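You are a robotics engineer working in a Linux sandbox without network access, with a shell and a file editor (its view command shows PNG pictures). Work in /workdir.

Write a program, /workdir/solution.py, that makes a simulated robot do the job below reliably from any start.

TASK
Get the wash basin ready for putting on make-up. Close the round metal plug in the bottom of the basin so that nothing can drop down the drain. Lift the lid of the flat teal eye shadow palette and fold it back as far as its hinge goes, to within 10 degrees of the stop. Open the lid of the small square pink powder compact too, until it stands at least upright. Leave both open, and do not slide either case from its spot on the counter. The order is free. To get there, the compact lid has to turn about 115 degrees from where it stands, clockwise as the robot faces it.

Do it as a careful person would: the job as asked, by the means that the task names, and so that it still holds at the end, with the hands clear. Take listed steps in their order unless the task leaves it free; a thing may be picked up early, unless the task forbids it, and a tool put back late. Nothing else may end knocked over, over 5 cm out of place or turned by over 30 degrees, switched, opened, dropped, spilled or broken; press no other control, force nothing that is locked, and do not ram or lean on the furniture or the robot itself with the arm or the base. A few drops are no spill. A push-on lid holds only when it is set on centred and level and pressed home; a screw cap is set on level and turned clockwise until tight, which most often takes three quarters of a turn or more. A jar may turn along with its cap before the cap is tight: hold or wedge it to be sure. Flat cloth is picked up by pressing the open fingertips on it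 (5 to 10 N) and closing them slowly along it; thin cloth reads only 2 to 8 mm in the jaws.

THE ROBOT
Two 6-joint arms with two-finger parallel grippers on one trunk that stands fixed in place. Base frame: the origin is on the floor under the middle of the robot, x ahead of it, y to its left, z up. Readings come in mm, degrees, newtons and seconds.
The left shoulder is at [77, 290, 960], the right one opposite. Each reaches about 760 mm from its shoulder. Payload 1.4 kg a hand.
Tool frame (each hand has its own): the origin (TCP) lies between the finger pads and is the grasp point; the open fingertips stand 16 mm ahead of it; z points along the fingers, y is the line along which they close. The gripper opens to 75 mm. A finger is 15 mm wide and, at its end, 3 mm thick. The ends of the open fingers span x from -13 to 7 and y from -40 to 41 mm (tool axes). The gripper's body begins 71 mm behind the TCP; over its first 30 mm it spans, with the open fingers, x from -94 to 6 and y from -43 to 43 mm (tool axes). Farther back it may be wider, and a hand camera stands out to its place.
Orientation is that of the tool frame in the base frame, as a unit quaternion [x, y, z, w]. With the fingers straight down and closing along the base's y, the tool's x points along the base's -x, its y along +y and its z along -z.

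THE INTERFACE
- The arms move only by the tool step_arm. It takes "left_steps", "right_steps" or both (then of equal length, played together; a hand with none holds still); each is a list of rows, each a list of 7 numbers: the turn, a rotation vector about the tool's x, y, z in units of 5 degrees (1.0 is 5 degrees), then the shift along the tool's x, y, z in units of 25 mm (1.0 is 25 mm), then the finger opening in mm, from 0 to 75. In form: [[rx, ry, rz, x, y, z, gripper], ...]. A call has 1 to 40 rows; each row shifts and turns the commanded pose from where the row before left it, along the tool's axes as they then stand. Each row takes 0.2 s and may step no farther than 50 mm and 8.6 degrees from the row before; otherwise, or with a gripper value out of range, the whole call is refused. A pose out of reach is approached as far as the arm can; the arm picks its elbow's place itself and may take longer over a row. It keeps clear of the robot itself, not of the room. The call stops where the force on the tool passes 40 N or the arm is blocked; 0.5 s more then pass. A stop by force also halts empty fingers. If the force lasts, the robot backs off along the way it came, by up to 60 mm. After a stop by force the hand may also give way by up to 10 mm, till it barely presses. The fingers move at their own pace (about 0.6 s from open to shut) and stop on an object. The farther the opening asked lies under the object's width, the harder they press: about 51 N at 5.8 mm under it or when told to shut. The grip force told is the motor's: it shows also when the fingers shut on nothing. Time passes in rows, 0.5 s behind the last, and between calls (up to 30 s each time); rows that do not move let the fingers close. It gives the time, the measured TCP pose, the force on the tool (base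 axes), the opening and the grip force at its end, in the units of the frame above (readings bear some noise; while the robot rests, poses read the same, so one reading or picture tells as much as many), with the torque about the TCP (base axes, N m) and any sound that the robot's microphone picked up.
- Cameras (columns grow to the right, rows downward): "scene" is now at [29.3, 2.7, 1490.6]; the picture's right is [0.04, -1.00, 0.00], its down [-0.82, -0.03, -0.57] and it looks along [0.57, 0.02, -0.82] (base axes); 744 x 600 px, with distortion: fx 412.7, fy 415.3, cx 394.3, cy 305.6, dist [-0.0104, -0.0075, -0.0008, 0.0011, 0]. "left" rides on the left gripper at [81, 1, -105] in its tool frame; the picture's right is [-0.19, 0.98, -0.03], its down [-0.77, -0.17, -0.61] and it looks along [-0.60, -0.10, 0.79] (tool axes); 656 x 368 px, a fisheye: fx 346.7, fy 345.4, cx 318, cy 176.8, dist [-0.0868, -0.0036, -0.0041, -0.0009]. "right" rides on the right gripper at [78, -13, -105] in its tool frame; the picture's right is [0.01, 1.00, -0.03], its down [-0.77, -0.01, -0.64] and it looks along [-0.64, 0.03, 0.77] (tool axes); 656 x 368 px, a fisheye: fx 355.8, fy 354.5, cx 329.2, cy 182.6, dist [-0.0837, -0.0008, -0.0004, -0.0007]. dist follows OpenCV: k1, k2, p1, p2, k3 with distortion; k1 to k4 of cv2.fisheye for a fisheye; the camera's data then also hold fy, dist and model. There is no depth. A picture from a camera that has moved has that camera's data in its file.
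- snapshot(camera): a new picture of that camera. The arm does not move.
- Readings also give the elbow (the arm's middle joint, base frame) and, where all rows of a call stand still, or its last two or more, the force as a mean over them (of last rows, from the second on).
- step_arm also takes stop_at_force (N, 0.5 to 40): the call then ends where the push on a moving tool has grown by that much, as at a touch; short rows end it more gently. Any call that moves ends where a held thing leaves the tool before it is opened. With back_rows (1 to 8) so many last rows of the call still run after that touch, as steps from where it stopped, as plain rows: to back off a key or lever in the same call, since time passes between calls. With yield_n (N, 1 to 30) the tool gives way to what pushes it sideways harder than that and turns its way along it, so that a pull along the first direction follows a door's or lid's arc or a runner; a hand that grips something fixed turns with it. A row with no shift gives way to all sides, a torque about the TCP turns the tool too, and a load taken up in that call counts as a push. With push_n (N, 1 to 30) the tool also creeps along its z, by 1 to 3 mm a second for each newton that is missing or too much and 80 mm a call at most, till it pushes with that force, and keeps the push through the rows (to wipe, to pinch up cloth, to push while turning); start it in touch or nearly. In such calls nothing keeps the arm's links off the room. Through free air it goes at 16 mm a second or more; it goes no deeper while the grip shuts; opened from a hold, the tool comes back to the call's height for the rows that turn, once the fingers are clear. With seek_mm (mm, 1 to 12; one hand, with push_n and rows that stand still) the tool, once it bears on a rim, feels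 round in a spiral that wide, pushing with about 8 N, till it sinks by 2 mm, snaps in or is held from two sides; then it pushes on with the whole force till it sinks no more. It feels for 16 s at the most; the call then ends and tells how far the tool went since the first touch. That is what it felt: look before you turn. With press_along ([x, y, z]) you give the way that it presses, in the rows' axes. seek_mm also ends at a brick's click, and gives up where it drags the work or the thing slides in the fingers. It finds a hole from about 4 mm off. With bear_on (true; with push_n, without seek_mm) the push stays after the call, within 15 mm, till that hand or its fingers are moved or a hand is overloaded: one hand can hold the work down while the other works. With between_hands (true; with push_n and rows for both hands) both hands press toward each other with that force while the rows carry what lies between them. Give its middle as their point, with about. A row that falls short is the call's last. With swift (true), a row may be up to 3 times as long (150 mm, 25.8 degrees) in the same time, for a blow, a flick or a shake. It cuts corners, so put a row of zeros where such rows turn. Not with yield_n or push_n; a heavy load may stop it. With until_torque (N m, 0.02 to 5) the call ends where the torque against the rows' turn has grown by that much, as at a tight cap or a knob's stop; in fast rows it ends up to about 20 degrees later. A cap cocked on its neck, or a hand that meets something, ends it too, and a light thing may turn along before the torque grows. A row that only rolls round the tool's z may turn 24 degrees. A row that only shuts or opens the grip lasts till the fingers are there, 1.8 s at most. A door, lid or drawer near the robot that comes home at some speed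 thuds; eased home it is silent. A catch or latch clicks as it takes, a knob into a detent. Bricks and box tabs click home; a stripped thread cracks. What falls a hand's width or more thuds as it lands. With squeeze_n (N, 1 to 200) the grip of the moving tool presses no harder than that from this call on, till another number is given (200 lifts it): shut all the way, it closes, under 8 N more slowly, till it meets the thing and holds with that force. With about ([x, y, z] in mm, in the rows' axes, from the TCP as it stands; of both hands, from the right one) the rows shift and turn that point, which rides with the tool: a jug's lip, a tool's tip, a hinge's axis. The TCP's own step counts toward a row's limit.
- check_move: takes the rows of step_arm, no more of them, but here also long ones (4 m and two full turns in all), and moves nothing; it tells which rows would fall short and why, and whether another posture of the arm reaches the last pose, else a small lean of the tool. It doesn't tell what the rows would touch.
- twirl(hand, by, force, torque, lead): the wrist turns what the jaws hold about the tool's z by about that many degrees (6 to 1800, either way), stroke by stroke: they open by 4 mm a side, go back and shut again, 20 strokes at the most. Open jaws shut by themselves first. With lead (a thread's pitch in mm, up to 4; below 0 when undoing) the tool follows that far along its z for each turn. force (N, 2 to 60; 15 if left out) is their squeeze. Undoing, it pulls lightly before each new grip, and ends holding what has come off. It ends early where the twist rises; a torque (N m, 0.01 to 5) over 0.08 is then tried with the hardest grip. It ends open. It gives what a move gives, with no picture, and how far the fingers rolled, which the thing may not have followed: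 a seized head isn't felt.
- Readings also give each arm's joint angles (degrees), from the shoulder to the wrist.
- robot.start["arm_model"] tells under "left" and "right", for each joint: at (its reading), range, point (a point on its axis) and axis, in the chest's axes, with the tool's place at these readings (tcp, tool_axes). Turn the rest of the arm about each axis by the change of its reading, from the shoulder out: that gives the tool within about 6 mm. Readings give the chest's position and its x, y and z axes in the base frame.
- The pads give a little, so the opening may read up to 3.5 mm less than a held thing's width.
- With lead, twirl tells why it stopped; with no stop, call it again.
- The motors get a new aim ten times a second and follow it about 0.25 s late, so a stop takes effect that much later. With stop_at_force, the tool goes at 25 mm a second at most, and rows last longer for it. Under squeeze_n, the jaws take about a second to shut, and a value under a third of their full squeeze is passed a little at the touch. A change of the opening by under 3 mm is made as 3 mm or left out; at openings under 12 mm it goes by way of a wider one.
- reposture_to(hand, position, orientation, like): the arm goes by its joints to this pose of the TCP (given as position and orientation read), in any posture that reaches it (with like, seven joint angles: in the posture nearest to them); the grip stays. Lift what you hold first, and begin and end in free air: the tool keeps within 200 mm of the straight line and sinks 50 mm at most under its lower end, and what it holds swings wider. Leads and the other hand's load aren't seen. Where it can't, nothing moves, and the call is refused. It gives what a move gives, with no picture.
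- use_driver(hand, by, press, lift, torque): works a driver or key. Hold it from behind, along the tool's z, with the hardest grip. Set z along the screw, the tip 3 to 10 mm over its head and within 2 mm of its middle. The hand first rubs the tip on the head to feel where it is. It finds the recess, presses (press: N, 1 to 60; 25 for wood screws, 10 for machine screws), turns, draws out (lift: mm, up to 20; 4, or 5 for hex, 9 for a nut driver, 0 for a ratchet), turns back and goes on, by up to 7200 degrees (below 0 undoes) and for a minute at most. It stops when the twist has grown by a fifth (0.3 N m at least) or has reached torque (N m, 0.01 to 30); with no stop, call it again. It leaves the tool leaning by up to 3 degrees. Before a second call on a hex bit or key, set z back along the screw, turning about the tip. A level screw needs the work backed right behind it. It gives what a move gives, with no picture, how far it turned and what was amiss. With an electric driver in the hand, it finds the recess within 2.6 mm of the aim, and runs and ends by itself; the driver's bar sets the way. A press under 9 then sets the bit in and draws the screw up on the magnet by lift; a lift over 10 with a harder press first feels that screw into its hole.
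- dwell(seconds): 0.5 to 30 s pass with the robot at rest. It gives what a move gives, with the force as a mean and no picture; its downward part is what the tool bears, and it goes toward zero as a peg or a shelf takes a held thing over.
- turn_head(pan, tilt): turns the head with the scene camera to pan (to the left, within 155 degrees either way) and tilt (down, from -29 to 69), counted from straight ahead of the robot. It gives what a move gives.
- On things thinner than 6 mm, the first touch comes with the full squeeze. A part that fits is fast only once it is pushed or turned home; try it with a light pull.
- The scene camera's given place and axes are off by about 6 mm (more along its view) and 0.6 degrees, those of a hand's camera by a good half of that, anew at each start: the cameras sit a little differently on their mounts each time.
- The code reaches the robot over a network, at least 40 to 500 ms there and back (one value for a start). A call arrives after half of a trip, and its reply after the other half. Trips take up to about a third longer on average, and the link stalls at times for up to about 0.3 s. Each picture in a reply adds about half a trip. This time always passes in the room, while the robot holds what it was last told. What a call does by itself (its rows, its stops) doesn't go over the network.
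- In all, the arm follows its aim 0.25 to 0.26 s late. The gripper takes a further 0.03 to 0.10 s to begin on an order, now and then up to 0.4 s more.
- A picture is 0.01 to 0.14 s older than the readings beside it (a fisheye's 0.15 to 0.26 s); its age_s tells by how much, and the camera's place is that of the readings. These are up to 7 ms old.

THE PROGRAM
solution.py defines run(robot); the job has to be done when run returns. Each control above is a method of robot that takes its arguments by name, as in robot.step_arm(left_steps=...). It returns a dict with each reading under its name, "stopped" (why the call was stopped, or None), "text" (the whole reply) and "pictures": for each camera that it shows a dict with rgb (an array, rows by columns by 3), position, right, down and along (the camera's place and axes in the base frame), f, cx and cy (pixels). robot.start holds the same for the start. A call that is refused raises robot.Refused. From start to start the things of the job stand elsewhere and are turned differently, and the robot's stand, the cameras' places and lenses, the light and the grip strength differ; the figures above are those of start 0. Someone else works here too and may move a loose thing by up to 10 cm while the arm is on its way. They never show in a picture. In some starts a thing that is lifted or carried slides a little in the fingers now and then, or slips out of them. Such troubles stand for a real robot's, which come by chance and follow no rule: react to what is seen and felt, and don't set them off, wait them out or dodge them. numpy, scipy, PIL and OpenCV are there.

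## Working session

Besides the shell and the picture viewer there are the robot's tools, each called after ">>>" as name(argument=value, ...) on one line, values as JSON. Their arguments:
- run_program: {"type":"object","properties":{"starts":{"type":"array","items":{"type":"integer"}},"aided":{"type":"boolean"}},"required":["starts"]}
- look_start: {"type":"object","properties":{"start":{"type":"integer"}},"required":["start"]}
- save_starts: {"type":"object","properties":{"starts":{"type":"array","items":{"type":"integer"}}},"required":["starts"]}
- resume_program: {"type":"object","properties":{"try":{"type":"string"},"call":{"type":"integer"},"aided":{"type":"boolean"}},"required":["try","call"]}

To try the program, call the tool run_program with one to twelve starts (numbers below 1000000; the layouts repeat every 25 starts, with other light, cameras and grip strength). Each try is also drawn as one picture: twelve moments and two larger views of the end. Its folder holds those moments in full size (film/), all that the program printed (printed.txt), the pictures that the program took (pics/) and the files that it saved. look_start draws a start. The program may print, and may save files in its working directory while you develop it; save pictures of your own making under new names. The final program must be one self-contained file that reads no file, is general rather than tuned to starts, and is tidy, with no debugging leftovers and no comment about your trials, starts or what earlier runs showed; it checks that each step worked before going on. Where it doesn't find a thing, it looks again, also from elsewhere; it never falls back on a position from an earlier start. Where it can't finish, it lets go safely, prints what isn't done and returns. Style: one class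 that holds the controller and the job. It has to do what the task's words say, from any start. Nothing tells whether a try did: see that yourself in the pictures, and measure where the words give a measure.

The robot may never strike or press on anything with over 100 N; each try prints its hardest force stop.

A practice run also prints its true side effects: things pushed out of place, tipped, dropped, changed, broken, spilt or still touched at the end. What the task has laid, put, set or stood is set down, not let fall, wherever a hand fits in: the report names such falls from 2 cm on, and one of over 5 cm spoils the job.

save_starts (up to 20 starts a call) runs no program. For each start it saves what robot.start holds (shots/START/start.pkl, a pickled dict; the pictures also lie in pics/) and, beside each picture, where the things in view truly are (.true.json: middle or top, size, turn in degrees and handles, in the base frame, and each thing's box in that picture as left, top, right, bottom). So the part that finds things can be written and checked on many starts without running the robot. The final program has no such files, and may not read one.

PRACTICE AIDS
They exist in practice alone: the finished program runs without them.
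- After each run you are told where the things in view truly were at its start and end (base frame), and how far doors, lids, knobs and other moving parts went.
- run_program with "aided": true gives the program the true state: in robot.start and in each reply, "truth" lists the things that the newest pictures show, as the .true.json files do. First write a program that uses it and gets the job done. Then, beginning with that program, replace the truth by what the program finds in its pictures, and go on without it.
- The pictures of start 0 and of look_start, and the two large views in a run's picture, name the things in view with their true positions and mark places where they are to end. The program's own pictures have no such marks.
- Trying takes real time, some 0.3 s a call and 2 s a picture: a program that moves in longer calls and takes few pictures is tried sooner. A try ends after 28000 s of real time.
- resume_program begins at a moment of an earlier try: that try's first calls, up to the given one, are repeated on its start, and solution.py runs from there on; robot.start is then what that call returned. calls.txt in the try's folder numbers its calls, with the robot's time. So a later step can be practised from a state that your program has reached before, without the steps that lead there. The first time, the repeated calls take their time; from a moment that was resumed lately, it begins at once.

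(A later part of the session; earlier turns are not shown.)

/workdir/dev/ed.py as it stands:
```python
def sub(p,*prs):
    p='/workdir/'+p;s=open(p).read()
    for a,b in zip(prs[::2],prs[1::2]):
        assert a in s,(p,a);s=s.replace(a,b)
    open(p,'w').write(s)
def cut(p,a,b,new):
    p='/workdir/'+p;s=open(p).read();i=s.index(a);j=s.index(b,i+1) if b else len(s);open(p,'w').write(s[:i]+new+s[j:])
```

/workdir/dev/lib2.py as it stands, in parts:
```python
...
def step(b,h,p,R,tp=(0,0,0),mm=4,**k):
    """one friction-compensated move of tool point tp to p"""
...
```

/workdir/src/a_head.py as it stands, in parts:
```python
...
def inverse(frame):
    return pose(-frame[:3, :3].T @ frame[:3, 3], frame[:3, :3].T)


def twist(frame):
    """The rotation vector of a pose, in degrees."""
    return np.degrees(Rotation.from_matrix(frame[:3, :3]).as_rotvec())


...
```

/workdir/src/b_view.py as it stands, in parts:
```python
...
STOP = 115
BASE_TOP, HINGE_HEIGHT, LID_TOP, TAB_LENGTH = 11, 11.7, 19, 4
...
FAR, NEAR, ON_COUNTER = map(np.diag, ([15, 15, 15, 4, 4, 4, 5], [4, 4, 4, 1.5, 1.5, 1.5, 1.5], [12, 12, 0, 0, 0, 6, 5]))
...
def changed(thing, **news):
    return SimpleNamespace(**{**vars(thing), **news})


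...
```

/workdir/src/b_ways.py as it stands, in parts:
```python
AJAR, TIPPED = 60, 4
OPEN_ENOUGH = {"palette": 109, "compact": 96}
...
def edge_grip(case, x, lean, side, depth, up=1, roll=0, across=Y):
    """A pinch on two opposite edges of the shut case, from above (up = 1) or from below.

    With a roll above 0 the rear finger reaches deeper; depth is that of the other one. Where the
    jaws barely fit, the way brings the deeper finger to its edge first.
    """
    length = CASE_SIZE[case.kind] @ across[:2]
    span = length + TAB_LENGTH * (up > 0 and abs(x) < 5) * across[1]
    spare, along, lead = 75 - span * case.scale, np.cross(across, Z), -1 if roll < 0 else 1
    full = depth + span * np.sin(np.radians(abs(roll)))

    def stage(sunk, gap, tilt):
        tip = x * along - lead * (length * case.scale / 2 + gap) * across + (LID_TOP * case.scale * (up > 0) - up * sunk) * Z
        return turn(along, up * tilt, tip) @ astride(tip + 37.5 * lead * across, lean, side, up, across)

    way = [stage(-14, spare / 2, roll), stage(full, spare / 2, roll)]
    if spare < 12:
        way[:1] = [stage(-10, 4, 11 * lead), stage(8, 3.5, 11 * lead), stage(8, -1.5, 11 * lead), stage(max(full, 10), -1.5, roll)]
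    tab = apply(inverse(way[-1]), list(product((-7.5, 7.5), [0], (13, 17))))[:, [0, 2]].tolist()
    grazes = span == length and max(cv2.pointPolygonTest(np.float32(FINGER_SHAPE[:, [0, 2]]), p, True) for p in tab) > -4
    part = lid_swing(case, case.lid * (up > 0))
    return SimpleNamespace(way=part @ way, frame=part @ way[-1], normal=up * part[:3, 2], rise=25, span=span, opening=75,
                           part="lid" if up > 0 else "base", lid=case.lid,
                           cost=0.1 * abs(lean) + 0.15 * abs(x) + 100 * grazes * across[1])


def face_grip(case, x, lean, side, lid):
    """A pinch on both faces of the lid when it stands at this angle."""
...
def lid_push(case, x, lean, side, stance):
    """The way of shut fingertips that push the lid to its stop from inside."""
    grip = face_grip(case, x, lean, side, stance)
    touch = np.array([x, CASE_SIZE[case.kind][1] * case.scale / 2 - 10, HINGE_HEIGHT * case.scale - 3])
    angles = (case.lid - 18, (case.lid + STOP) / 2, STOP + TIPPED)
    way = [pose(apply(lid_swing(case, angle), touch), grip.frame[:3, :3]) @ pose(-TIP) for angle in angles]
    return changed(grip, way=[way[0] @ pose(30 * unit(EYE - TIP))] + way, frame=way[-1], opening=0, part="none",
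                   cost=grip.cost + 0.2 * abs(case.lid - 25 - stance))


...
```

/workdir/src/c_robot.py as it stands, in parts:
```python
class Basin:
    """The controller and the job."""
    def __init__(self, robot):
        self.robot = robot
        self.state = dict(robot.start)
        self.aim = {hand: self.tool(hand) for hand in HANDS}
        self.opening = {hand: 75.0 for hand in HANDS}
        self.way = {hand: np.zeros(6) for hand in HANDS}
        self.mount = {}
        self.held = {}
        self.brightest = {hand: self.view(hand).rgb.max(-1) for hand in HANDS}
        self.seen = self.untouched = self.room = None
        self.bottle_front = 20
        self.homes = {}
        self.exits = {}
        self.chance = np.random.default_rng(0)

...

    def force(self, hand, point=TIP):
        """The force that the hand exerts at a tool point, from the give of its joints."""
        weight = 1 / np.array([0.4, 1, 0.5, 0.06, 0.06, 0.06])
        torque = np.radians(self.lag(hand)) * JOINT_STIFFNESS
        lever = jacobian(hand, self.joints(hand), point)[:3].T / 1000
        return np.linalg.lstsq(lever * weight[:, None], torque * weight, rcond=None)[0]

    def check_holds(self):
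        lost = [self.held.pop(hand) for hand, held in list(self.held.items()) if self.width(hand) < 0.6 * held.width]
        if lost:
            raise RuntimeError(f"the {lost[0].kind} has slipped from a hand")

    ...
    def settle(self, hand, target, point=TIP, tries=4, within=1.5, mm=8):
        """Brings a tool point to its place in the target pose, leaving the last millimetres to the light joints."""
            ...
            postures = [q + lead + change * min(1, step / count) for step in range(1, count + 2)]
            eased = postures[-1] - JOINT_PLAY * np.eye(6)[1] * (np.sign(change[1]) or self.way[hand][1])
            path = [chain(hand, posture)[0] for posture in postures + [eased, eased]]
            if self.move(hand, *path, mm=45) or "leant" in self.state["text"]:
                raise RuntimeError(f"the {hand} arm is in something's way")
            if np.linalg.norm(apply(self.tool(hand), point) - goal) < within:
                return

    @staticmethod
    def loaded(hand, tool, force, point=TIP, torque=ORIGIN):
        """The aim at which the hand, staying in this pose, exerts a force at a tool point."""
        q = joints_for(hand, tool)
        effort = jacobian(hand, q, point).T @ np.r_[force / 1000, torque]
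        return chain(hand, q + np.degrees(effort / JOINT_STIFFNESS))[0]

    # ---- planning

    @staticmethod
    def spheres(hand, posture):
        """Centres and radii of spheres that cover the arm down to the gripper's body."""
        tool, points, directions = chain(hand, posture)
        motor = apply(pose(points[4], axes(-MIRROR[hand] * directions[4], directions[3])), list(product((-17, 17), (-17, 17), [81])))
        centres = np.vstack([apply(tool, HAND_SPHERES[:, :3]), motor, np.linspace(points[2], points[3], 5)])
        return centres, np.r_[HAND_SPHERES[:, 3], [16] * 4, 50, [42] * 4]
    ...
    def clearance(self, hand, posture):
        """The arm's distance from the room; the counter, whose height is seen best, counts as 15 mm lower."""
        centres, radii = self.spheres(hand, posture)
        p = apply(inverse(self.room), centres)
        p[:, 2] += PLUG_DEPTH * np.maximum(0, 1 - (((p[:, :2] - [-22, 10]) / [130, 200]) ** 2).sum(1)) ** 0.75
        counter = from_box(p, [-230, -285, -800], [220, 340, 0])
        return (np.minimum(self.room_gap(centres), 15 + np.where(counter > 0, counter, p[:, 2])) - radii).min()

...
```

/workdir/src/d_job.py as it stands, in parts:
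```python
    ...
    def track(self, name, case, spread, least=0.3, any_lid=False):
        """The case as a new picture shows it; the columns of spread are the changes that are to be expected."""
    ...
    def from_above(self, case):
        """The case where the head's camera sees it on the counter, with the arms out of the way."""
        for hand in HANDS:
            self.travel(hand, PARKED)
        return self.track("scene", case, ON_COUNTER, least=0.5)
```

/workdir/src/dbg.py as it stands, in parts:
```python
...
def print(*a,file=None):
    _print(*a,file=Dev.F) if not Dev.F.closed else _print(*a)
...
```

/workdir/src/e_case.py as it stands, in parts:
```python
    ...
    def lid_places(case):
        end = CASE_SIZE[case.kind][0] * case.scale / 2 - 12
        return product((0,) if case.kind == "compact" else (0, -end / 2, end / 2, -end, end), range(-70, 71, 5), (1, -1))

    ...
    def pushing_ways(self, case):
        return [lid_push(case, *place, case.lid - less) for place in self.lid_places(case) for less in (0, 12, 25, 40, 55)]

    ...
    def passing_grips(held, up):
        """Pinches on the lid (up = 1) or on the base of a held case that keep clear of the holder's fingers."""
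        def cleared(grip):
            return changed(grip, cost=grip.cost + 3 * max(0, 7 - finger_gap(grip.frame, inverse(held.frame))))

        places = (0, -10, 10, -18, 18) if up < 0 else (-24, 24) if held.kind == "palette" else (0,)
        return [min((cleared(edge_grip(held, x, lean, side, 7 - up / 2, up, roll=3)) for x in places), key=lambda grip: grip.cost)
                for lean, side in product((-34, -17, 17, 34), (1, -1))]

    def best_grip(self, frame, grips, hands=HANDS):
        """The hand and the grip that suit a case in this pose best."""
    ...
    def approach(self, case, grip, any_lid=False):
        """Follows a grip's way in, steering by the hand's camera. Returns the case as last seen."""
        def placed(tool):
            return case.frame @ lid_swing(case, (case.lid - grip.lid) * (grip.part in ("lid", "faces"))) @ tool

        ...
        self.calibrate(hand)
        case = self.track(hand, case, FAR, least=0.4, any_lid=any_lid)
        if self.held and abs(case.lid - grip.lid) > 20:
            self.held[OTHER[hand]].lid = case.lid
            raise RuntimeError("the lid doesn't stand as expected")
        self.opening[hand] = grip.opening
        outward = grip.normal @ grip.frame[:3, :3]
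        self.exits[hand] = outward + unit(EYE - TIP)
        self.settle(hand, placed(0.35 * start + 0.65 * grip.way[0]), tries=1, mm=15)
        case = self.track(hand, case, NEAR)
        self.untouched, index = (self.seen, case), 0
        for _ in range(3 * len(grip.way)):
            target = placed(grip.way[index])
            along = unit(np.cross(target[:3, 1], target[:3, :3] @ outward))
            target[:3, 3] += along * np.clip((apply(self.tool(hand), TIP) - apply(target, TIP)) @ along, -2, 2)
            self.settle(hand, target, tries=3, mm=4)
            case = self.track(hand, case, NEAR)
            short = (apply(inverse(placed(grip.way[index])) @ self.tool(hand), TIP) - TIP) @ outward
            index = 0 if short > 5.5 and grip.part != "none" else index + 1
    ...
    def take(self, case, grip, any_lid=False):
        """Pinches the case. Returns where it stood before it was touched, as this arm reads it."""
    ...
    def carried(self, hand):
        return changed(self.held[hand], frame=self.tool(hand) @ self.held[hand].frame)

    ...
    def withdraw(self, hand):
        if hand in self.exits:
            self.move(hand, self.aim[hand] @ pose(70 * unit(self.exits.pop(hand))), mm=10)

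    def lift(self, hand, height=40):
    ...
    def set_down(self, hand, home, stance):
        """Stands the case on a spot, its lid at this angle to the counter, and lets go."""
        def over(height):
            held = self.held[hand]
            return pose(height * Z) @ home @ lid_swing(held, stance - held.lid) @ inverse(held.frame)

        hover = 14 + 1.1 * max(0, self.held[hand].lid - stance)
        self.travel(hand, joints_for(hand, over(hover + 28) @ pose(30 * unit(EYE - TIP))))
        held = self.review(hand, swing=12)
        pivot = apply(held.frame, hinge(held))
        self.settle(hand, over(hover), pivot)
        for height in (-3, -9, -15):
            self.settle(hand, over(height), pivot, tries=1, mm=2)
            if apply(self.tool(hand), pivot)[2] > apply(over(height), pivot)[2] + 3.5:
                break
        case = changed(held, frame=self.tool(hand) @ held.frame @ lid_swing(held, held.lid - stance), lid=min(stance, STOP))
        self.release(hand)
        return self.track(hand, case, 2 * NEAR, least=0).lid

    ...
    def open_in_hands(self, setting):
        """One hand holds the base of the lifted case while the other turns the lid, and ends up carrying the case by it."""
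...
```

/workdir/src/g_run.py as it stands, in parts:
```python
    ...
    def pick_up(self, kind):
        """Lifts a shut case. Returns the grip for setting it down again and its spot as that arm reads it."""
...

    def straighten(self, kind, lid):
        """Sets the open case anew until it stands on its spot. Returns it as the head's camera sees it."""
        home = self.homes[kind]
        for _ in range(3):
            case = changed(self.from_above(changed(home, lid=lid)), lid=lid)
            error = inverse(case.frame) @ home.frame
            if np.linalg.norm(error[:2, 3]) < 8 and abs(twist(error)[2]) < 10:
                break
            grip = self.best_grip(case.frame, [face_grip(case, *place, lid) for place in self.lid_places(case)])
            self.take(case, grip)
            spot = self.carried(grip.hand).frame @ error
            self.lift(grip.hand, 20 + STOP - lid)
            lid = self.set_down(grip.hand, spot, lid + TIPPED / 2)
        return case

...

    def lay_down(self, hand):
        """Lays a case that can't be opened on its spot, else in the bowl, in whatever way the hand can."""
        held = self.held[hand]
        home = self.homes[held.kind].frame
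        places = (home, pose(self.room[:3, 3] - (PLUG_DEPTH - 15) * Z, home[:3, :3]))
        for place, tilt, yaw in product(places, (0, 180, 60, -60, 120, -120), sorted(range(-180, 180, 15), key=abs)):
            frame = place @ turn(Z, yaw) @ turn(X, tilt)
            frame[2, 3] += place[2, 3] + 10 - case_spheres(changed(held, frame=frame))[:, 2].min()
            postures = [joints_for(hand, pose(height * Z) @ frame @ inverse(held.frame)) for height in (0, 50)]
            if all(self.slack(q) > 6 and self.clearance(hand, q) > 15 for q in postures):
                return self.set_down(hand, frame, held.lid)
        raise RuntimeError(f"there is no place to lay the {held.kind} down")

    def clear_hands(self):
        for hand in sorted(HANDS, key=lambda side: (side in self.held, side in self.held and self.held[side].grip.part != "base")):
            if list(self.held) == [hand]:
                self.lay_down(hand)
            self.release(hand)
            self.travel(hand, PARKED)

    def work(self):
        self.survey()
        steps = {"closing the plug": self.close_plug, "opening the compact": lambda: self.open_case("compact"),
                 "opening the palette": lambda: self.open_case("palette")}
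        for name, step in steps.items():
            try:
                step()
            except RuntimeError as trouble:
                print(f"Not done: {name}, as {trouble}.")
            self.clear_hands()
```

```bash
cd /workdir && python - <<'E'
import sys;sys.path.insert(0,'dev')
from ed import *
sub('src/b_ways.py',
"        tip = x * along - lead * (length * case.scale / 2 + gap) * across + (LID_TOP * case.scale * (up > 0) - up * sunk) * Z",
"        tip = x * along - lead * (edge + gap) * across + (LID_TOP * case.scale * (up > 0) - up * sunk) * Z",
"    full = depth + span * np.sin(np.radians(abs(roll)))\n",
"    full, edge = depth + span * np.sin(np.radians(abs(roll))), case.scale * (length / 2 if lead > 0 else span - length / 2)\n",
"HINGE_HEIGHT * case.scale - 3])","HINGE_HEIGHT * case.scale - 6])",
"    angles = (case.lid - 18, (case.lid + STOP) / 2, STOP + TIPPED)","    end = OPEN_ENOUGH[case.kind] + 7\n    angles = (case.lid - 15, (case.lid + end) / 2, end)",
"push the lid to its stop from inside","push the lid farther back from inside")
sub('src/e_case.py',
"""        places = (0, -10, 10, -18, 18) if up < 0 else (-24, 24) if held.kind == "palette" else (0,)
        return [min((cleared(edge_grip(held, x, lean, side, 7 - up / 2, up, roll=3)) for x in places), key=lambda grip: grip.cost)
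""","""        if up < 0:
            places, depth, roll = (0, -10, 10, -18, 18), 9, 1.5
        else:
            places, depth, roll = ((-24, 24), 7, 3) if held.kind == "palette" else ((0,), 8, -1.5)
        return [min((cleared(edge_grip(held, x, lean, side, depth, up, roll)) for x in places), key=lambda grip: grip.cost)
""",
"""        self.settle(hand, placed(0.35 * start + 0.65 * grip.way[0]), tries=1, mm=15)
        case = self.track(hand, case, NEAR)
""","""        for share in (0, 0.3, 0.65) if grip.part == "faces" else (0.2, 0.65):
            self.settle(hand, placed((1 - share) * start + share * grip.way[0]), tries=2, within=4, mm=15)
            case = self.track(hand, case, NEAR)
""")
sub('src/d_job.py','case, ON_COUNTER, least=0.5)','case, ON_COUNTER, least=0.15)')
sub('src/c_robot.py',"        self.homes = {}\n","        self.homes = {}\n        self.lids = {}\n","[-230, -285, -800]","[-240, -285, -800]")
cut('src/c_robot.py','    def force(','    def check_holds','')
cut('src/c_robot.py','    @staticmethod\n    def loaded','    # ---- planning','')
cut('src/g_run.py','    def straighten','    def lay_down','''    def straighten(self, case):
        """Lifts the open case by its lid and sets it on its spot anew."""
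        error = inverse(case.frame) @ self.homes[case.kind].frame
        grip = self.best_grip(case.frame, [face_grip(case, *place, case.lid) for place in self.lid_places(case)])
        self.take(case, grip)
        spot = self.carried(grip.hand).frame @ error
        self.lift(grip.hand, 20 + STOP - case.lid)
        self.set_down(grip.hand, spot, case.lid + TIPPED / 2)

    def push_lid(self, case):
        push = self.best_grip(case.frame, self.pushing_ways(case))
        pushed = changed(self.approach(case, push), lid=min(STOP, OPEN_ENOUGH[case.kind] + 7))
        self.withdraw(push.hand)
        self.lids[case.kind] = self.track(push.hand, pushed, 2 * NEAR, least=0).lid

    def open_case(self, kind):
        if self.lids.get(kind, 0) < 35:
            setting, spot = self.pick_up(kind)
            self.open_in_hands(setting)
            self.set_down(setting.hand, spot, setting.lid)
        for attempt in range(6):
            home, lid = self.homes[kind], self.lids[kind]
            case = changed(self.from_above(changed(home, lid=lid)), lid=lid)
            error = inverse(case.frame) @ home.frame
            if max(np.linalg.norm(error[:2, 3]), abs(twist(error)[2])) > 11 + attempt:
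                self.straighten(case)
            elif lid < OPEN_ENOUGH[kind]:
                self.push_lid(case)
            else:
                return
        raise RuntimeError("it doesn't stay wide open on its spot")

''')
sub('src/e_case.py',"        return self.track(hand, case, 2 * NEAR, least=0).lid","        self.lids[case.kind] = self.track(hand, case, 2 * NEAR, least=0).lid")
cut('src/g_run.py','    def work','','''    def attempt(self, name, step, *arguments):
        """Tries a step up to three times and leaves the hands clear. Tells whether it is done."""
        for tries_left in (2, 1, 0):
            try:
                try:
                    step(*arguments)
                finally:
                    self.clear_hands()
                return True
            except (RuntimeError, self.robot.Refused) as trouble:
                print(f"{'Trying again' if tries_left else 'Not done'}: {name}, as {trouble}.")
        return False

    def work(self):
        if self.attempt("finding the plug and the cases, and so the whole job", self.survey):
            self.attempt("closing the plug", self.close_plug)
            for kind in ("compact", "palette"):
                self.attempt(f"opening the {kind}", self.open_case, kind)


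def run(robot):
    Basin(robot).work()
''')
E
src/mk j6; cat dev/o7.py; cat dev/lays.py
```

```text
exec(open('/workdir/dev/lays.py').read())
import time
def ds(g): return '%4.0f(x%3.0f z%4.0f%4.0f)'%(g.score,apply(g.frame,TIP)[0],*g.frame[:2,2]*57)
for s in map(int,sys.argv[1:]):
  b,cs=layout(s);b.chance=np.random.default_rng(0);b.joints=lambda h:PARKED;out='%2d'%s
  for c in cs:
    b.held={}
    try: g=b.best_grip(c.frame,b.lifting_grips(c));h=g.hand;o=OTHER[h];st=b.best_grip(c.frame,b.setting_grips(c),[h])
    except RuntimeError: out+=' none'+' '*58;continue
    H=changed(c,frame=inverse(g.frame));g2=b.meeting(h,H,b.base_grips(H,st),0)
    H=changed(c,frame=inverse(g2.frame));g3=b.meeting(o,H,b.passing_grips(H,1),60);H.lid=60
    g4=b.meeting(o,H,[face_grip(H,*st.place,60)],55)
    out+=' k%.2f %s%s set%4.0f %3d %4d | meet %3.0f %3.0f %3.0f ||'%(c.scale,h[0],ds(g),st.score,st.lid,st.place[1],*[x.score+x.cost for x in(g2,g3,g4)])
  print(out,flush=True)
exec(open('/workdir/dev/vw.py').read())
sys.path.insert(0,'/workdir/dev');import geo
np.set_printoptions(precision=1)
def layout(s):
    o,u,v,T=geo.world(s);b=Basin.__new__(Basin);b.room=pose(o+97*Z,np.column_stack([u,v,Z]));tr={}
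    for t in T:
        n=t['name']
        if n=='compact lid': n='plid' if np.linalg.norm(np.subtract(t['handles'][0],t['pivot']))>65 else 'clid'
        tr[n]=t
    if dirs('044_start%d'%s): tr.update(views(dirs('044_start%d'%s)[0])[-1].truth)
    cs=[true_case(SimpleNamespace(truth=tr),k) for k in('palette','compact')]
    b.bottle_front=max(20,apply(inverse(b.room),cs[1].frame[:3,3])[0]+55)
    return b,cs
```

>>> run_program(starts=[0,2,4,6,7,10], aided=true)

```text
start 0: the program ran to its end; ended at 339 s after 171 calls; force stops 0; side effects: none; picture: runs/068_start0/film.png
truly, at the start (base frame, mm): basin stopper middle [588.0, -122.0, 700.0], slid to 14.0 (shut 0.0, open 14.0); compact lid middle [731.0, 101.0, 814.0], turned to -0.0 degrees (shut 0.0, open 115.0); compact lid middle [321.0, -78.0, 814.0], turned to -0.0 degrees (shut 0.0, open 115.0); powder compact middle [321.0, -77.0, 803.0], turned 6.0 degrees; soap pump middle [504.0, -322.0, 972.0], slid to -0.0 (shut 0.0, open 12.0); soap bottle middle [500.0, -328.0, 875.0], turned -155.0 degrees; small rubber duck middle [571.0, -343.0, 1058.0], turned -171.0 degrees; bath soap box middle [526.0, -393.0, 1054.0], turned -141.0 degrees; tip-out tray middle [490.0, 59.0, 664.0], turned to -0.0 degrees (shut 0.0, open 40.0); cold basin tap middle [621.0, -293.0, 846.0], turned to 0.0 degrees (shut 0.0, open 120.0); toothbrush middle [619.0, -344.0, 1129.0], turned -51.0 degrees; drain lift rod middle [674.0, -271.0, 869.0], slid to -0.0 (shut 0.0, open 20.0); hot basin tap middle [706.0, -223.0, 846.0], turned to 0.0 degrees (shut 0.0, open 120.0)
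truly, at the end (base frame, mm): basin stopper middle [588.0, -122.0, 686.0], slid to 0.0 (shut 0.0, open 14.0); compact lid middle [731.0, 101.0, 814.0], turned to -0.0 degrees (shut 0.0, open 115.0); compact lid middle [314.0, -37.0, 839.0], turned to 102.8 degrees (shut 0.0, open 115.0); toothbrush middle [619.0, -344.0, 1129.0], turned -51.0 degrees; bathroom light switch middle [672.0, 297.0, 1202.0], turned to 50.0 degrees (shut 0.0, open 50.0); small rubber duck middle [571.0, -343.0, 1058.0], turned -171.0 degrees; bath soap box middle [526.0, -393.0, 1054.0], turned -141.0 degrees; fan switch middle [705.0, 257.0, 1193.0], turned to -0.0 degrees (shut 0.0, open 50.0); soap pump middle [504.0, -322.0, 972.0], slid to -0.0 (shut 0.0, open 12.0); right mirror door middle [490.0, -367.0, 1728.0], slid to 0.0 (shut 0.0, open 225.0)
truly, parts that move: basin stopper slides from 0 (shut) to 14 (open) mm: 14 at the start, -0 to 14 on the way, 0 at the end; compact lid turns from 0 (shut) to 115 (open) degrees: -0 at the start, -0 to -0 on the way, -0 at the end; compact lid turns from 0 (shut) to 115 (open) degrees: -0 at the start, -0 to -0 on the way, -0 at the end; soap pump slides from 0 (shut) to 12 (open) mm: -0 at the start, -0 to -0 on the way, -0 at the end; tip-out tray turns from 0 (shut) to 40 (open) degrees: -0 at the start, -0 to -0 on the way, -0 at the end; cold basin tap turns from 0 (shut) to 120 (open) degrees: 0 at the start, 0 to 0 on the way, 0 at the end; drain lift rod slides from 0 (shut) to 20 (open) mm: -0 at the start, -0 to 20 on the way, 20 at the end; hot basin tap turns from 0 (shut) to 120 (open) degrees: 0 at the start, 0 to 0 on the way, 0 at the end

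start 2: the program ran to its end; ended at 377 s after 215 calls; force stops 0; side effects: none; picture: runs/068_start2/film.png
truly, at the start (base frame, mm): basin stopper middle [694.0, 194.0, 711.0], slid to 14.0 (shut 0.0, open 14.0); compact lid middle [591.0, 437.0, 824.0], turned to -0.0 degrees (shut 0.0, open 115.0); compact lid middle [527.0, -69.0, 824.0], turned to -0.0 degrees (shut 0.0, open 115.0); bathroom light switch middle [392.0, 496.0, 1213.0], turned to 50.0 degrees (shut 0.0, open 50.0); powder compact middle [527.0, -69.0, 814.0], turned 74.0 degrees; fan switch middle [444.0, 501.0, 1204.0], turned to -0.0 degrees (shut 0.0, open 50.0); tip-out tray middle [489.0, 213.0, 675.0], turned to -0.0 degrees (shut 0.0, open 40.0); eye shadow palette middle [591.0, 436.0, 815.0], turned -127.0 degrees
truly, at the end (base frame, mm): basin stopper middle [694.0, 194.0, 711.0], slid to 14.0 (shut 0.0, open 14.0); compact lid middle [633.0, 417.0, 852.0], turned to 115.0 degrees (shut 0.0, open 115.0); compact lid middle [527.0, -69.0, 824.0], turned to -0.0 degrees (shut 0.0, open 115.0); bathroom light switch middle [392.0, 496.0, 1213.0], turned to 50.0 degrees (shut 0.0, open 50.0); fan switch middle [444.0, 501.0, 1204.0], turned to -0.0 degrees (shut 0.0, open 50.0)
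truly, parts that move: basin stopper slides from 0 (shut) to 14 (open) mm: 14 at the start, 14 to 14 on the way, 14 at the end; compact lid turns from 0 (shut) to 115 (open) degrees: -0 at the start, -0 to -0 on the way, -0 at the end; compact lid turns from 0 (shut) to 115 (open) degrees: -0 at the start, -0 to -0 on the way, -0 at the end; bathroom light switch turns from 0 (shut) to 50 (open) degrees: 50 at the start, 50 to 50 on the way, 50 at the end; fan switch turns from 0 (shut) to 50 (open) degrees: -0 at the start, -0 to -0 on the way, -0 at the end; tip-out tray turns from 0 (shut) to 40 (open) degrees: -0 at the start, -0 to -0 on the way, -0 at the end; cold basin tap turns from 0 (shut) to 120 (open) degrees: 0 at the start, 0 to 0 on the way, 0 at the end; hot basin tap turns from 0 (shut) to 120 (open) degrees: 0 at the start, 0 to 0 on the way, 0 at the end

start 4: the program ran to its end; ended at 248 s after 140 calls; force stops 1, the hardest at 40 N; side effects: none; picture: runs/068_start4/film.png
truly, at the start (base frame, mm): basin stopper middle [586.0, -1.0, 710.0], slid to 14.0 (shut 0.0, open 14.0); compact lid middle [631.0, 307.0, 824.0], turned to -0.0 degrees (shut 0.0, open 115.0); compact lid middle [320.0, -63.0, 822.0], turned to -0.0 degrees (shut 0.0, open 115.0); body lotion pump middle [171.0, -654.0, 954.0], slid to -0.0 (shut 0.0, open 12.0); framed picture middle [230.0, -708.0, 930.0], turned -130.0 degrees; body lotion bottle middle [179.0, -653.0, 849.0], turned -142.0 degrees; sprayer trigger middle [316.0, -438.0, 695.0], turned to -0.0 degrees (shut 0.0, open 9.0); bidet sprayer middle [349.0, -453.0, 674.0], turned 140.0 degrees; flush lever middle [193.0, -456.0, 695.0], turned to -0.0 degrees (shut 0.0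, open 32.0); bath soap box middle [573.0, -279.0, 1065.0], turned -130.0 degrees; soap pump middle [527.0, -197.0, 982.0], slid to -0.0 (shut 0.0, open 12.0); soap bottle middle [524.0, -204.0, 885.0], turned -150.0 degrees; powder compact middle [320.0, -62.0, 813.0], turned -5.0 degrees; tip-out tray middle [458.0, 160.0, 675.0], turned to -0.0 degrees (shut 0.0, open 40.0); tank lid middle [166.0, -664.0, 748.0], turned 140.0 degrees; eye shadow palette middle [631.0, 307.0, 814.0], turned 149.0 degrees
truly, at the end (base frame, mm): basin stopper middle [586.0, -1.0, 696.0], slid to -0.0 (shut 0.0, open 14.0); compact lid middle [631.0, 307.0, 824.0], turned to -0.0 degrees (shut 0.0, open 115.0); compact lid middle [323.0, -24.0, 844.0], turned to 105.5 degrees (shut 0.0, open 115.0); bathroom light switch middle [594.0, 426.0, 1212.0], turned to 50.0 degrees (shut 0.0, open 50.0); fan switch middle [634.0, 392.0, 1203.0], turned to -0.0 degrees (shut 0.0, open 50.0); toothbrush middle [656.0, -214.0, 1140.0], turned -40.0 degrees; bath soap box middle [573.0, -279.0, 1065.0], turned -130.0 degrees; small rubber duck middle [609.0, -221.0, 1068.0], turned -160.0 degrees; right mirror door middle [533.0, -259.0, 1738.0], slid to 0.0 (shut 0.0, open 225.0); soap pump middle [527.0, -197.0, 982.0], slid to -0.0 (shut 0.0, open 12.0)
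truly, parts that move: basin stopper slides from 0 (shut) to 14 (open) mm: 14 at the start, -0 to 14 on the way, -0 at the end; compact lid turns from 0 (shut) to 115 (open) degrees: -0 at the start, -0 to -0 on the way, -0 at the end; compact lid turns from 0 (shut) to 115 (open) degrees: -0 at the start, -0 to -0 on the way, -0 at the end; body lotion pump slides from 0 (shut) to 12 (open) mm: -0 at the start, -0 to -0 on the way, -0 at the end; sprayer trigger turns from 0 (shut) to 9 (open) degrees: -0 at the start, -0 to -0 on the way, -0 at the end; flush lever turns from 0 (shut) to 32 (open) degrees: -0 at the start, -0 to -0 on the way, -0 at the end; soap pump slides from 0 (shut) to 12 (open) mm: -0 at the start, -0 to -0 on the way, -0 at the end; tip-out tray turns from 0 (shut) to 40 (open) degrees: -0 at the start, -0 to -0 on the way, -0 at the end

start 6: the program ran to its end; ended at 277 s after 153 calls; force stops 2, the hardest at 43 N; side effects: none; picture: runs/068_start6/film.png
truly, at the start (base frame, mm): basin stopper middle [532.0, 342.0, 703.0], slid to 14.0 (shut 0.0, open 14.0); compact lid middle [513.0, 607.0, 817.0], turned to -0.0 degrees (shut 0.0, open 115.0); compact lid middle [438.0, 104.0, 816.0], turned to -0.0 degrees (shut 0.0, open 115.0); powder compact middle [438.0, 104.0, 806.0], turned 75.0 degrees; tip-out tray middle [333.0, 392.0, 667.0], turned to -0.0 degrees (shut 0.0, open 40.0); soap pump middle [605.0, 150.0, 974.0], slid to -0.0 (shut 0.0, open 12.0); soap bottle middle [606.0, 143.0, 877.0], turned -113.0 degrees; eye shadow palette middle [513.0, 606.0, 807.0], turned 173.0 degrees; bathroom light switch middle [280.0, 686.0, 1205.0], turned to 50.0 degrees (shut 0.0, open 50.0); fan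 switch middle [332.0, 683.0, 1195.0], turned to -0.0 degrees (shut 0.0, open 50.0); bath soap box middle [691.0, 113.0, 1057.0], turned -93.0 degrees
truly, at the end (base frame, mm): basin stopper middle [532.0, 342.0, 703.0], slid to 14.0 (shut 0.0, open 14.0); compact lid middle [513.0, 607.0, 817.0], turned to -0.0 degrees (shut 0.0, open 115.0); compact lid middle [395.0, 117.0, 839.0], turned to 115.0 degrees (shut 0.0, open 115.0); toothbrush middle [717.0, 215.0, 1132.0], turned -3.0 degrees; small rubber duck middle [684.0, 180.0, 1060.0], turned -123.0 degrees
truly, parts that move: basin stopper slides from 0 (shut) to 14 (open) mm: 14 at the start, 14 to 14 on the way, 14 at the end; compact lid turns from 0 (shut) to 115 (open) degrees: -0 at the start, -0 to -0 on the way, -0 at the end; compact lid turns from 0 (shut) to 115 (open) degrees: -0 at the start, -0 to -0 on the way, -0 at the end; tip-out tray turns from 0 (shut) to 40 (open) degrees: -0 at the start, -0 to -0 on the way, -0 at the end; soap pump slides from 0 (shut) to 12 (open) mm: -0 at the start, -0 to -0 on the way, -0 at the end; bathroom light switch turns from 0 (shut) to 50 (open) degrees: 50 at the start, 50 to 50 on the way, 50 at the end; fan switch turns from 0 (shut) to 50 (open) degrees: -0 at the start, -0 to -0 on the way, -0 at the end; cold basin tap turns from 0 (shut) to 120 (open) degrees: 0 at the start, 0 to 0 on the way, 0 at the end

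start 7: the program ran to its end; ended at 102 s after 57 calls; force stops 0; side effects: none; picture: runs/068_start7/film.png
truly, at the start (base frame, mm): basin stopper middle [560.0, -61.0, 693.0], slid to 14.0 (shut 0.0, open 14.0); compact lid middle [650.0, 217.0, 804.0], turned to -0.0 degrees (shut 0.0, open 115.0); compact lid middle [348.0, -160.0, 806.0], turned to -0.0 degrees (shut 0.0, open 115.0); soap pump middle [432.0, -236.0, 964.0], slid to -0.0 (shut 0.0, open 12.0); powder compact middle [348.0, -159.0, 796.0], turned 37.0 degrees; soap bottle middle [426.0, -241.0, 867.0], turned -171.0 degrees; bath soap box middle [496.0, -332.0, 1047.0], turned -141.0 degrees; small rubber duck middle [541.0, -282.0, 1050.0], turned -171.0 degrees; cold basin tap middle [591.0, -232.0, 839.0], turned to 0.0 degrees (shut 0.0, open 120.0); tip-out tray middle [464.0, 121.0, 657.0], turned to -0.0 degrees (shut 0.0, open 40.0); toothbrush middle [589.0, -283.0, 1122.0], turned -51.0 degrees; drain lift rod middle [645.0, -211.0, 861.0], slid to -0.0 (shut 0.0, open 20.0); eye shadow palette middle [650.0, 217.0, 795.0], turned -169.0 degrees; hot basin tap middle [677.0, -163.0, 839.0], turned to 0.0 degrees (shut 0.0, open 120.0); sprayer trigger middle [213.0, -440.0, 677.0], turned to -0.0 degrees (shut 0.0, open 9.0); bidet sprayer middle [243.0, -461.0, 657.0], turned 129.0 degrees
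truly, at the end (base frame, mm): basin stopper middle [560.0, -61.0, 679.0], slid to -0.0 (shut 0.0, open 14.0); compact lid middle [650.0, 217.0, 804.0], turned to -0.0 degrees (shut 0.0, open 115.0); compact lid middle [348.0, -160.0, 806.0], turned to -0.0 degrees (shut 0.0, open 115.0); hot basin tap middle [677.0, -163.0, 839.0], turned to 0.0 degrees (shut 0.0, open 120.0); cold basin tap middle [591.0, -232.0, 839.0], turned to 0.0 degrees (shut 0.0, open 120.0); drain lift rod middle [645.0, -211.0, 881.0], slid to 20.0 (shut 0.0, open 20.0); powder compact middle [348.0, -159.0, 796.0], turned 37.0 degrees; tip-out tray middle [464.0, 121.0, 657.0], turned to -0.0 degrees (shut 0.0, open 40.0); soap bottle middle [426.0, -241.0, 867.0], turned -171.0 degrees; soap pump middle [432.0, -236.0, 964.0], slid to -0.0 (shut 0.0, open 12.0); eye shadow palette middle [650.0, 217.0, 795.0], turned -169.0 degrees; toothbrush middle [589.0, -283.0, 1122.0], turned -51.0 degrees; small rubber duck middle [541.0, -282.0, 1050.0], turned -171.0 degrees; bath soap box middle [496.0, -332.0, 1047.0], turned -141.0 degrees; toilet roll middle [333.0, -289.0, 525.0], turned 128.0 degrees; right mirror door middle [460.0, -305.0, 1720.0], slid to 0.0 (shut 0.0, open 225.0)
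truly, parts that move: basin stopper slides from 0 (shut) to 14 (open) mm: 14 at the start, -0 to 14 on the way, -0 at the end; compact lid turns from 0 (shut) to 115 (open) degrees: -0 at the start, -0 to -0 on the way, -0 at the end; compact lid turns from 0 (shut) to 115 (open) degrees: -0 at the start, -0 to -0 on the way, -0 at the end; soap pump slides from 0 (shut) to 12 (open) mm: -0 at the start, -0 to -0 on the way, -0 at the end; cold basin tap turns from 0 (shut) to 120 (open) degrees: 0 at the start, 0 to 0 on the way, 0 at the end; tip-out tray turns from 0 (shut) to 40 (open) degrees: -0 at the start, -0 to -0 on the way, -0 at the end; drain lift rod slides from 0 (shut) to 20 (open) mm: -0 at the start, -0 to 20 on the way, 20 at the end; hot basin tap turns from 0 (shut) to 120 (open) degrees: 0 at the start, 0 to 0 on the way, 0 at the end

start 10: the program ran to its end; ended at 308 s after 171 calls; force stops 0; side effects: none; picture: runs/068_start10/film.png
truly, at the start (base frame, mm): basin stopper middle [619.0, -71.0, 708.0], slid to 14.0 (shut 0.0, open 14.0); compact lid middle [701.0, 201.0, 820.0], turned to -0.0 degrees (shut 0.0, open 115.0); compact lid middle [364.0, -104.0, 820.0], turned to -0.0 degrees (shut 0.0, open 115.0); powder compact middle [364.0, -104.0, 811.0], turned -133.0 degrees; tip-out tray middle [508.0, 103.0, 672.0], turned to -0.0 degrees (shut 0.0, open 40.0); soap pump middle [589.0, -265.0, 980.0], slid to -0.0 (shut 0.0, open 12.0); soap bottle middle [583.0, -270.0, 882.0], turned -173.0 degrees; bath soap box middle [576.0, -346.0, 1062.0], turned -137.0 degrees; small rubber duck middle [617.0, -292.0, 1066.0], turned -167.0 degrees; eye shadow palette middle [701.0, 201.0, 811.0],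 turned -164.0 degrees
truly, at the end (base frame, mm): basin stopper middle [619.0, -71.0, 694.0], slid to -0.0 (shut 0.0, open 14.0); compact lid middle [701.0, 201.0, 820.0], turned to -0.0 degrees (shut 0.0, open 115.0); compact lid middle [397.0, -137.0, 842.0], turned to 110.4 degrees (shut 0.0, open 115.0); bathroom light switch middle [672.0, 353.0, 1210.0], turned to 50.0 degrees (shut 0.0, open 50.0); fan switch middle [708.0, 315.0, 1201.0], turned to -0.0 degrees (shut 0.0, open 50.0); toothbrush middle [665.0, -290.0, 1137.0], turned -47.0 degrees; right mirror door middle [538.0, -322.0, 1735.0], slid to 0.0 (shut 0.0, open 225.0); bath soap box middle [576.0, -346.0, 1062.0], turned -137.0 degrees
truly, parts that move: basin stopper slides from 0 (shut) to 14 (open) mm: 14 at the start, -0 to 14 on the way, -0 at the end; compact lid turns from 0 (shut) to 115 (open) degrees: -0 at the start, -0 to -0 on the way, -0 at the end; compact lid turns from 0 (shut) to 115 (open) degrees: -0 at the start, -0 to -0 on the way, -0 at the end; tip-out tray turns from 0 (shut) to 40 (open) degrees: -0 at the start, -0 to -0 on the way, -0 at the end; soap pump slides from 0 (shut) to 12 (open) mm: -0 at the start, -0 to -0 on the way, -0 at the end; bathroom light switch turns from 0 (shut) to 50 (open) degrees: 50 at the start, 50 to 50 on the way, 50 at the end; fan switch turns from 0 (shut) to 50 (open) degrees: -0 at the start, -0 to -0 on the way, -0 at the end; cold basin tap turns from 0 (shut) to 120 (open) degrees: 0 at the start, 0 to 0 on the way, 0 at the end
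```

```bash
cd /workdir && dev/tr 068
```

```text
== runs/068_start0 171 338.6 s step_arm
SETTING (0, 0, 1) 103 8
Trying again, as the compact has slipped from a hand.
Trying again, as the lid doesn't stand as expected.
   try: job(b)
         ~~~^^^
  File "solution.py", line 1364, in job
    b.work()
    ~~~~~~^^
  File "solution.py", line 1296, in work
    self.attempt(f"opening the {kind}", self.open_case, kind)
    ~~~~~~~~~~~~^^^^^^^^^^^^^^^^^^^^^^^^^^^^^^^^^^^^^^^^^^^^^
  File "solution.py", line 1284, in attempt
    step(*arguments)
    ~~~~^^^^^^^^^^^^
  File "solution.py", line 1348, in open_case
    s.mark(kind);return Basin.open_case(s,kind)
                        ~~~~~~~~~~~~~~~^^^^^^^^
  File "solution.py", line 1246, in open_case
    self.set_down(setting.hand, spot, setting.lid)
    ~~~~~~~~~~~~~^^^^^^^^^^^^^^^^^^^^^^^^^^^^^^^^^
  File "solution.py", line 1344, in set_down
    print('DOWN',k,stance,'lid %.0f true'%r,t['now'],'off',e,'yaw %.1f'%np.degrees(np.cross(t0['axis'],t['axis'])[2]));return r
                          ~~~~~~~~~~~~~~~^~
TypeError: must be real number, not NoneType

== runs/068_start10 171 307.6 s step_arm
SETTING (0, 5, -1) 103 18
Trying again, as the left hand has missed the compact.
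160 TEXT right hand out of reach, approached as far as the arm can: row 24 (row 24: joint 4 at its end (1 is at the shoulder); short by 3.0 mm and 2.0 degrees)
167 TEXT right hand out of reach, approached as far as the arm can: row 6 (row 6: joint 4 at its end (1 is at the shoulder); short by 8.0 mm and 0.0 degrees)
   try: job(b)
         ~~~^^^
  File "solution.py", line 1364, in job
    b.work()
    ~~~~~~^^
  File "solution.py", line 1296, in work
    self.attempt(f"opening the {kind}", self.open_case, kind)
    ~~~~~~~~~~~~^^^^^^^^^^^^^^^^^^^^^^^^^^^^^^^^^^^^^^^^^^^^^
  File "solution.py", line 1284, in attempt
    step(*arguments)
    ~~~~^^^^^^^^^^^^
  File "solution.py", line 1348, in open_case
    s.mark(kind);return Basin.open_case(s,kind)
                        ~~~~~~~~~~~~~~~^^^^^^^^
  File "solution.py", line 1246, in open_case
    self.set_down(setting.hand, spot, setting.lid)
    ~~~~~~~~~~~~~^^^^^^^^^^^^^^^^^^^^^^^^^^^^^^^^^
  File "solution.py", line 1344, in set_down
    print('DOWN',k,stance,'lid %.0f true'%r,t['now'],'off',e,'yaw %.1f'%np.degrees(np.cross(t0['axis'],t['axis'])[2]));return r
                          ~~~~~~~~~~~~~~~^~
TypeError: must be real number, not NoneType

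== runs/068_start2 215 376.8 s step_arm
Trying again: closing the plug, as a pose is out of reach.
Trying again: closing the plug, as a pose is out of reach.
Not done: closing the plug, as a pose is out of reach.
Trying again: opening the compact, as a pose is out of reach.
Trying again: opening the compact, as a pose is out of reach.
Not done: opening the compact, as a pose is out of reach.
SETTING (0, 60, -1) 119 19
   try: job(b)
         ~~~^^^
  File "solution.py", line 1364, in job
    b.work()
    ~~~~~~^^
  File "solution.py", line 1296, in work
    self.attempt(f"opening the {kind}", self.open_case, kind)
    ~~~~~~~~~~~~^^^^^^^^^^^^^^^^^^^^^^^^^^^^^^^^^^^^^^^^^^^^^
  File "solution.py", line 1284, in attempt
    step(*arguments)
    ~~~~^^^^^^^^^^^^
  File "solution.py", line 1348, in open_case
    s.mark(kind);return Basin.open_case(s,kind)
                        ~~~~~~~~~~~~~~~^^^^^^^^
  File "solution.py", line 1246, in open_case
    self.set_down(setting.hand, spot, setting.lid)
    ~~~~~~~~~~~~~^^^^^^^^^^^^^^^^^^^^^^^^^^^^^^^^^
  File "solution.py", line 1344, in set_down
    print('DOWN',k,stance,'lid %.0f true'%r,t['now'],'off',e,'yaw %.1f'%np.degrees(np.cross(t0['axis'],t['axis'])[2]));return r
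                          ~~~~~~~~~~~~~~~^~
TypeError: must be real number, not NoneType

== runs/068_start4 140 248.2 s step_arm
6 TEXT stopped in row 21 (left hand): the force on the tool passed its limit at 40 N (the readings are from after the stop); the commanded pose is now the me
Trying again: closing the plug, as the left arm was stopped on its way.
SETTING (0, -5, 1) 103 4
129 TEXT right hand out of reach, approached as far as the arm can: row 15 (row 15: joint 4 at its end (1 is at the shoulder); short by 12.0 mm and 7.0 degrees
136 TEXT right hand out of reach, approached as far as the arm can: row 8 (row 8: joint 4 at its end (1 is at the shoulder); short by 10.0 mm and 0.0 degrees)
   try: job(b)
         ~~~^^^
  File "solution.py", line 1364, in job
    b.work()
    ~~~~~~^^
  File "solution.py", line 1296, in work
    self.attempt(f"opening the {kind}", self.open_case, kind)
    ~~~~~~~~~~~~^^^^^^^^^^^^^^^^^^^^^^^^^^^^^^^^^^^^^^^^^^^^^
  File "solution.py", line 1284, in attempt
    step(*arguments)
    ~~~~^^^^^^^^^^^^
  File "solution.py", line 1348, in open_case
    s.mark(kind);return Basin.open_case(s,kind)
                        ~~~~~~~~~~~~~~~^^^^^^^^
  File "solution.py", line 1246, in open_case
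    self.set_down(setting.hand, spot, setting.lid)
    ~~~~~~~~~~~~~^^^^^^^^^^^^^^^^^^^^^^^^^^^^^^^^^
  File "solution.py", line 1344, in set_down
    print('DOWN',k,stance,'lid %.0f true'%r,t['now'],'off',e,'yaw %.1f'%np.degrees(np.cross(t0['axis'],t['axis'])[2]));return r
                          ~~~~~~~~~~~~~~~^~
TypeError: must be real number, not NoneType

== runs/068_start6 153 277.2 s step_arm
Trying again: closing the plug, as the left camera doesn't make out the plug.
22 TEXT stopped in row 6 (left hand): the force on the tool passed its limit at 43 N (the readings are from after the stop); the commanded pose is now the mea
Trying again: closing the plug, as the left arm is in something's way.
27 TEXT stopped in row 21 (left hand): the force on the tool passed its limit at 40 N (the readings are from after the stop); the commanded pose is now the me
Not done: closing the plug, as the left arm was stopped on its way.
SETTING (0, 0, -1) 119 25
   try: job(b)
         ~~~^^^
  File "solution.py", line 1364, in job
    b.work()
    ~~~~~~^^
  File "solution.py", line 1296, in work
    self.attempt(f"opening the {kind}", self.open_case, kind)
    ~~~~~~~~~~~~^^^^^^^^^^^^^^^^^^^^^^^^^^^^^^^^^^^^^^^^^^^^^
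  File "solution.py", line 1284, in attempt
    step(*arguments)
    ~~~~^^^^^^^^^^^^
  File "solution.py", line 1348, in open_case
    s.mark(kind);return Basin.open_case(s,kind)
                        ~~~~~~~~~~~~~~~^^^^^^^^
  File "solution.py", line 1246, in open_case
    self.set_down(setting.hand, spot, setting.lid)
    ~~~~~~~~~~~~~^^^^^^^^^^^^^^^^^^^^^^^^^^^^^^^^^
  File "solution.py", line 1344, in set_down
    print('DOWN',k,stance,'lid %.0f true'%r,t['now'],'off',e,'yaw %.1f'%np.degrees(np.cross(t0['axis'],t['axis'])[2]));return r
                          ~~~~~~~~~~~~~~~^~
TypeError: must be real number, not NoneType

== runs/068_start7 57 102.0 s step_arm
Trying again: closing the plug, as a pose is out of reach.
ck (most recent call last):
  File "solution.py", line 1360, in run
    try: job(b)
         ~~~^^^
  File "solution.py", line 1364, in job
    b.work()
    ~~~~~~^^
  File "solution.py", line 1294, in work
    self.attempt("closing the plug", self.close_plug)
    ~~~~~~~~~~~~^^^^^^^^^^^^^^^^^^^^^^^^^^^^^^^^^^^^^
  File "solution.py", line 1286, in attempt
    self.clear_hands()
    ~~~~~~~~~~~~~~~~^^
  File "solution.py", line 1277, in clear_hands
    self.travel(hand, PARKED)
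    ~~~~~~~~~~~^^^^^^^^^^^^^^
  File "solution.py", line 819, in travel
    reason = self.follow({hand: self.sweep(hand, *self.route(hand, goal))})
                                ~~~~~~~~~~^^^^^^^^^^^^^^^^^^^^^^^^^^^^^^^
  File "solution.py", line 694, in sweep
    count = int(np.abs(posture - start).max() / 5) + 1
            ~~~^^^^^^^^^^^^^^^^^^^^^^^^^^^^^^^^^^^
ValueError: cannot convert float NaN to integer
```

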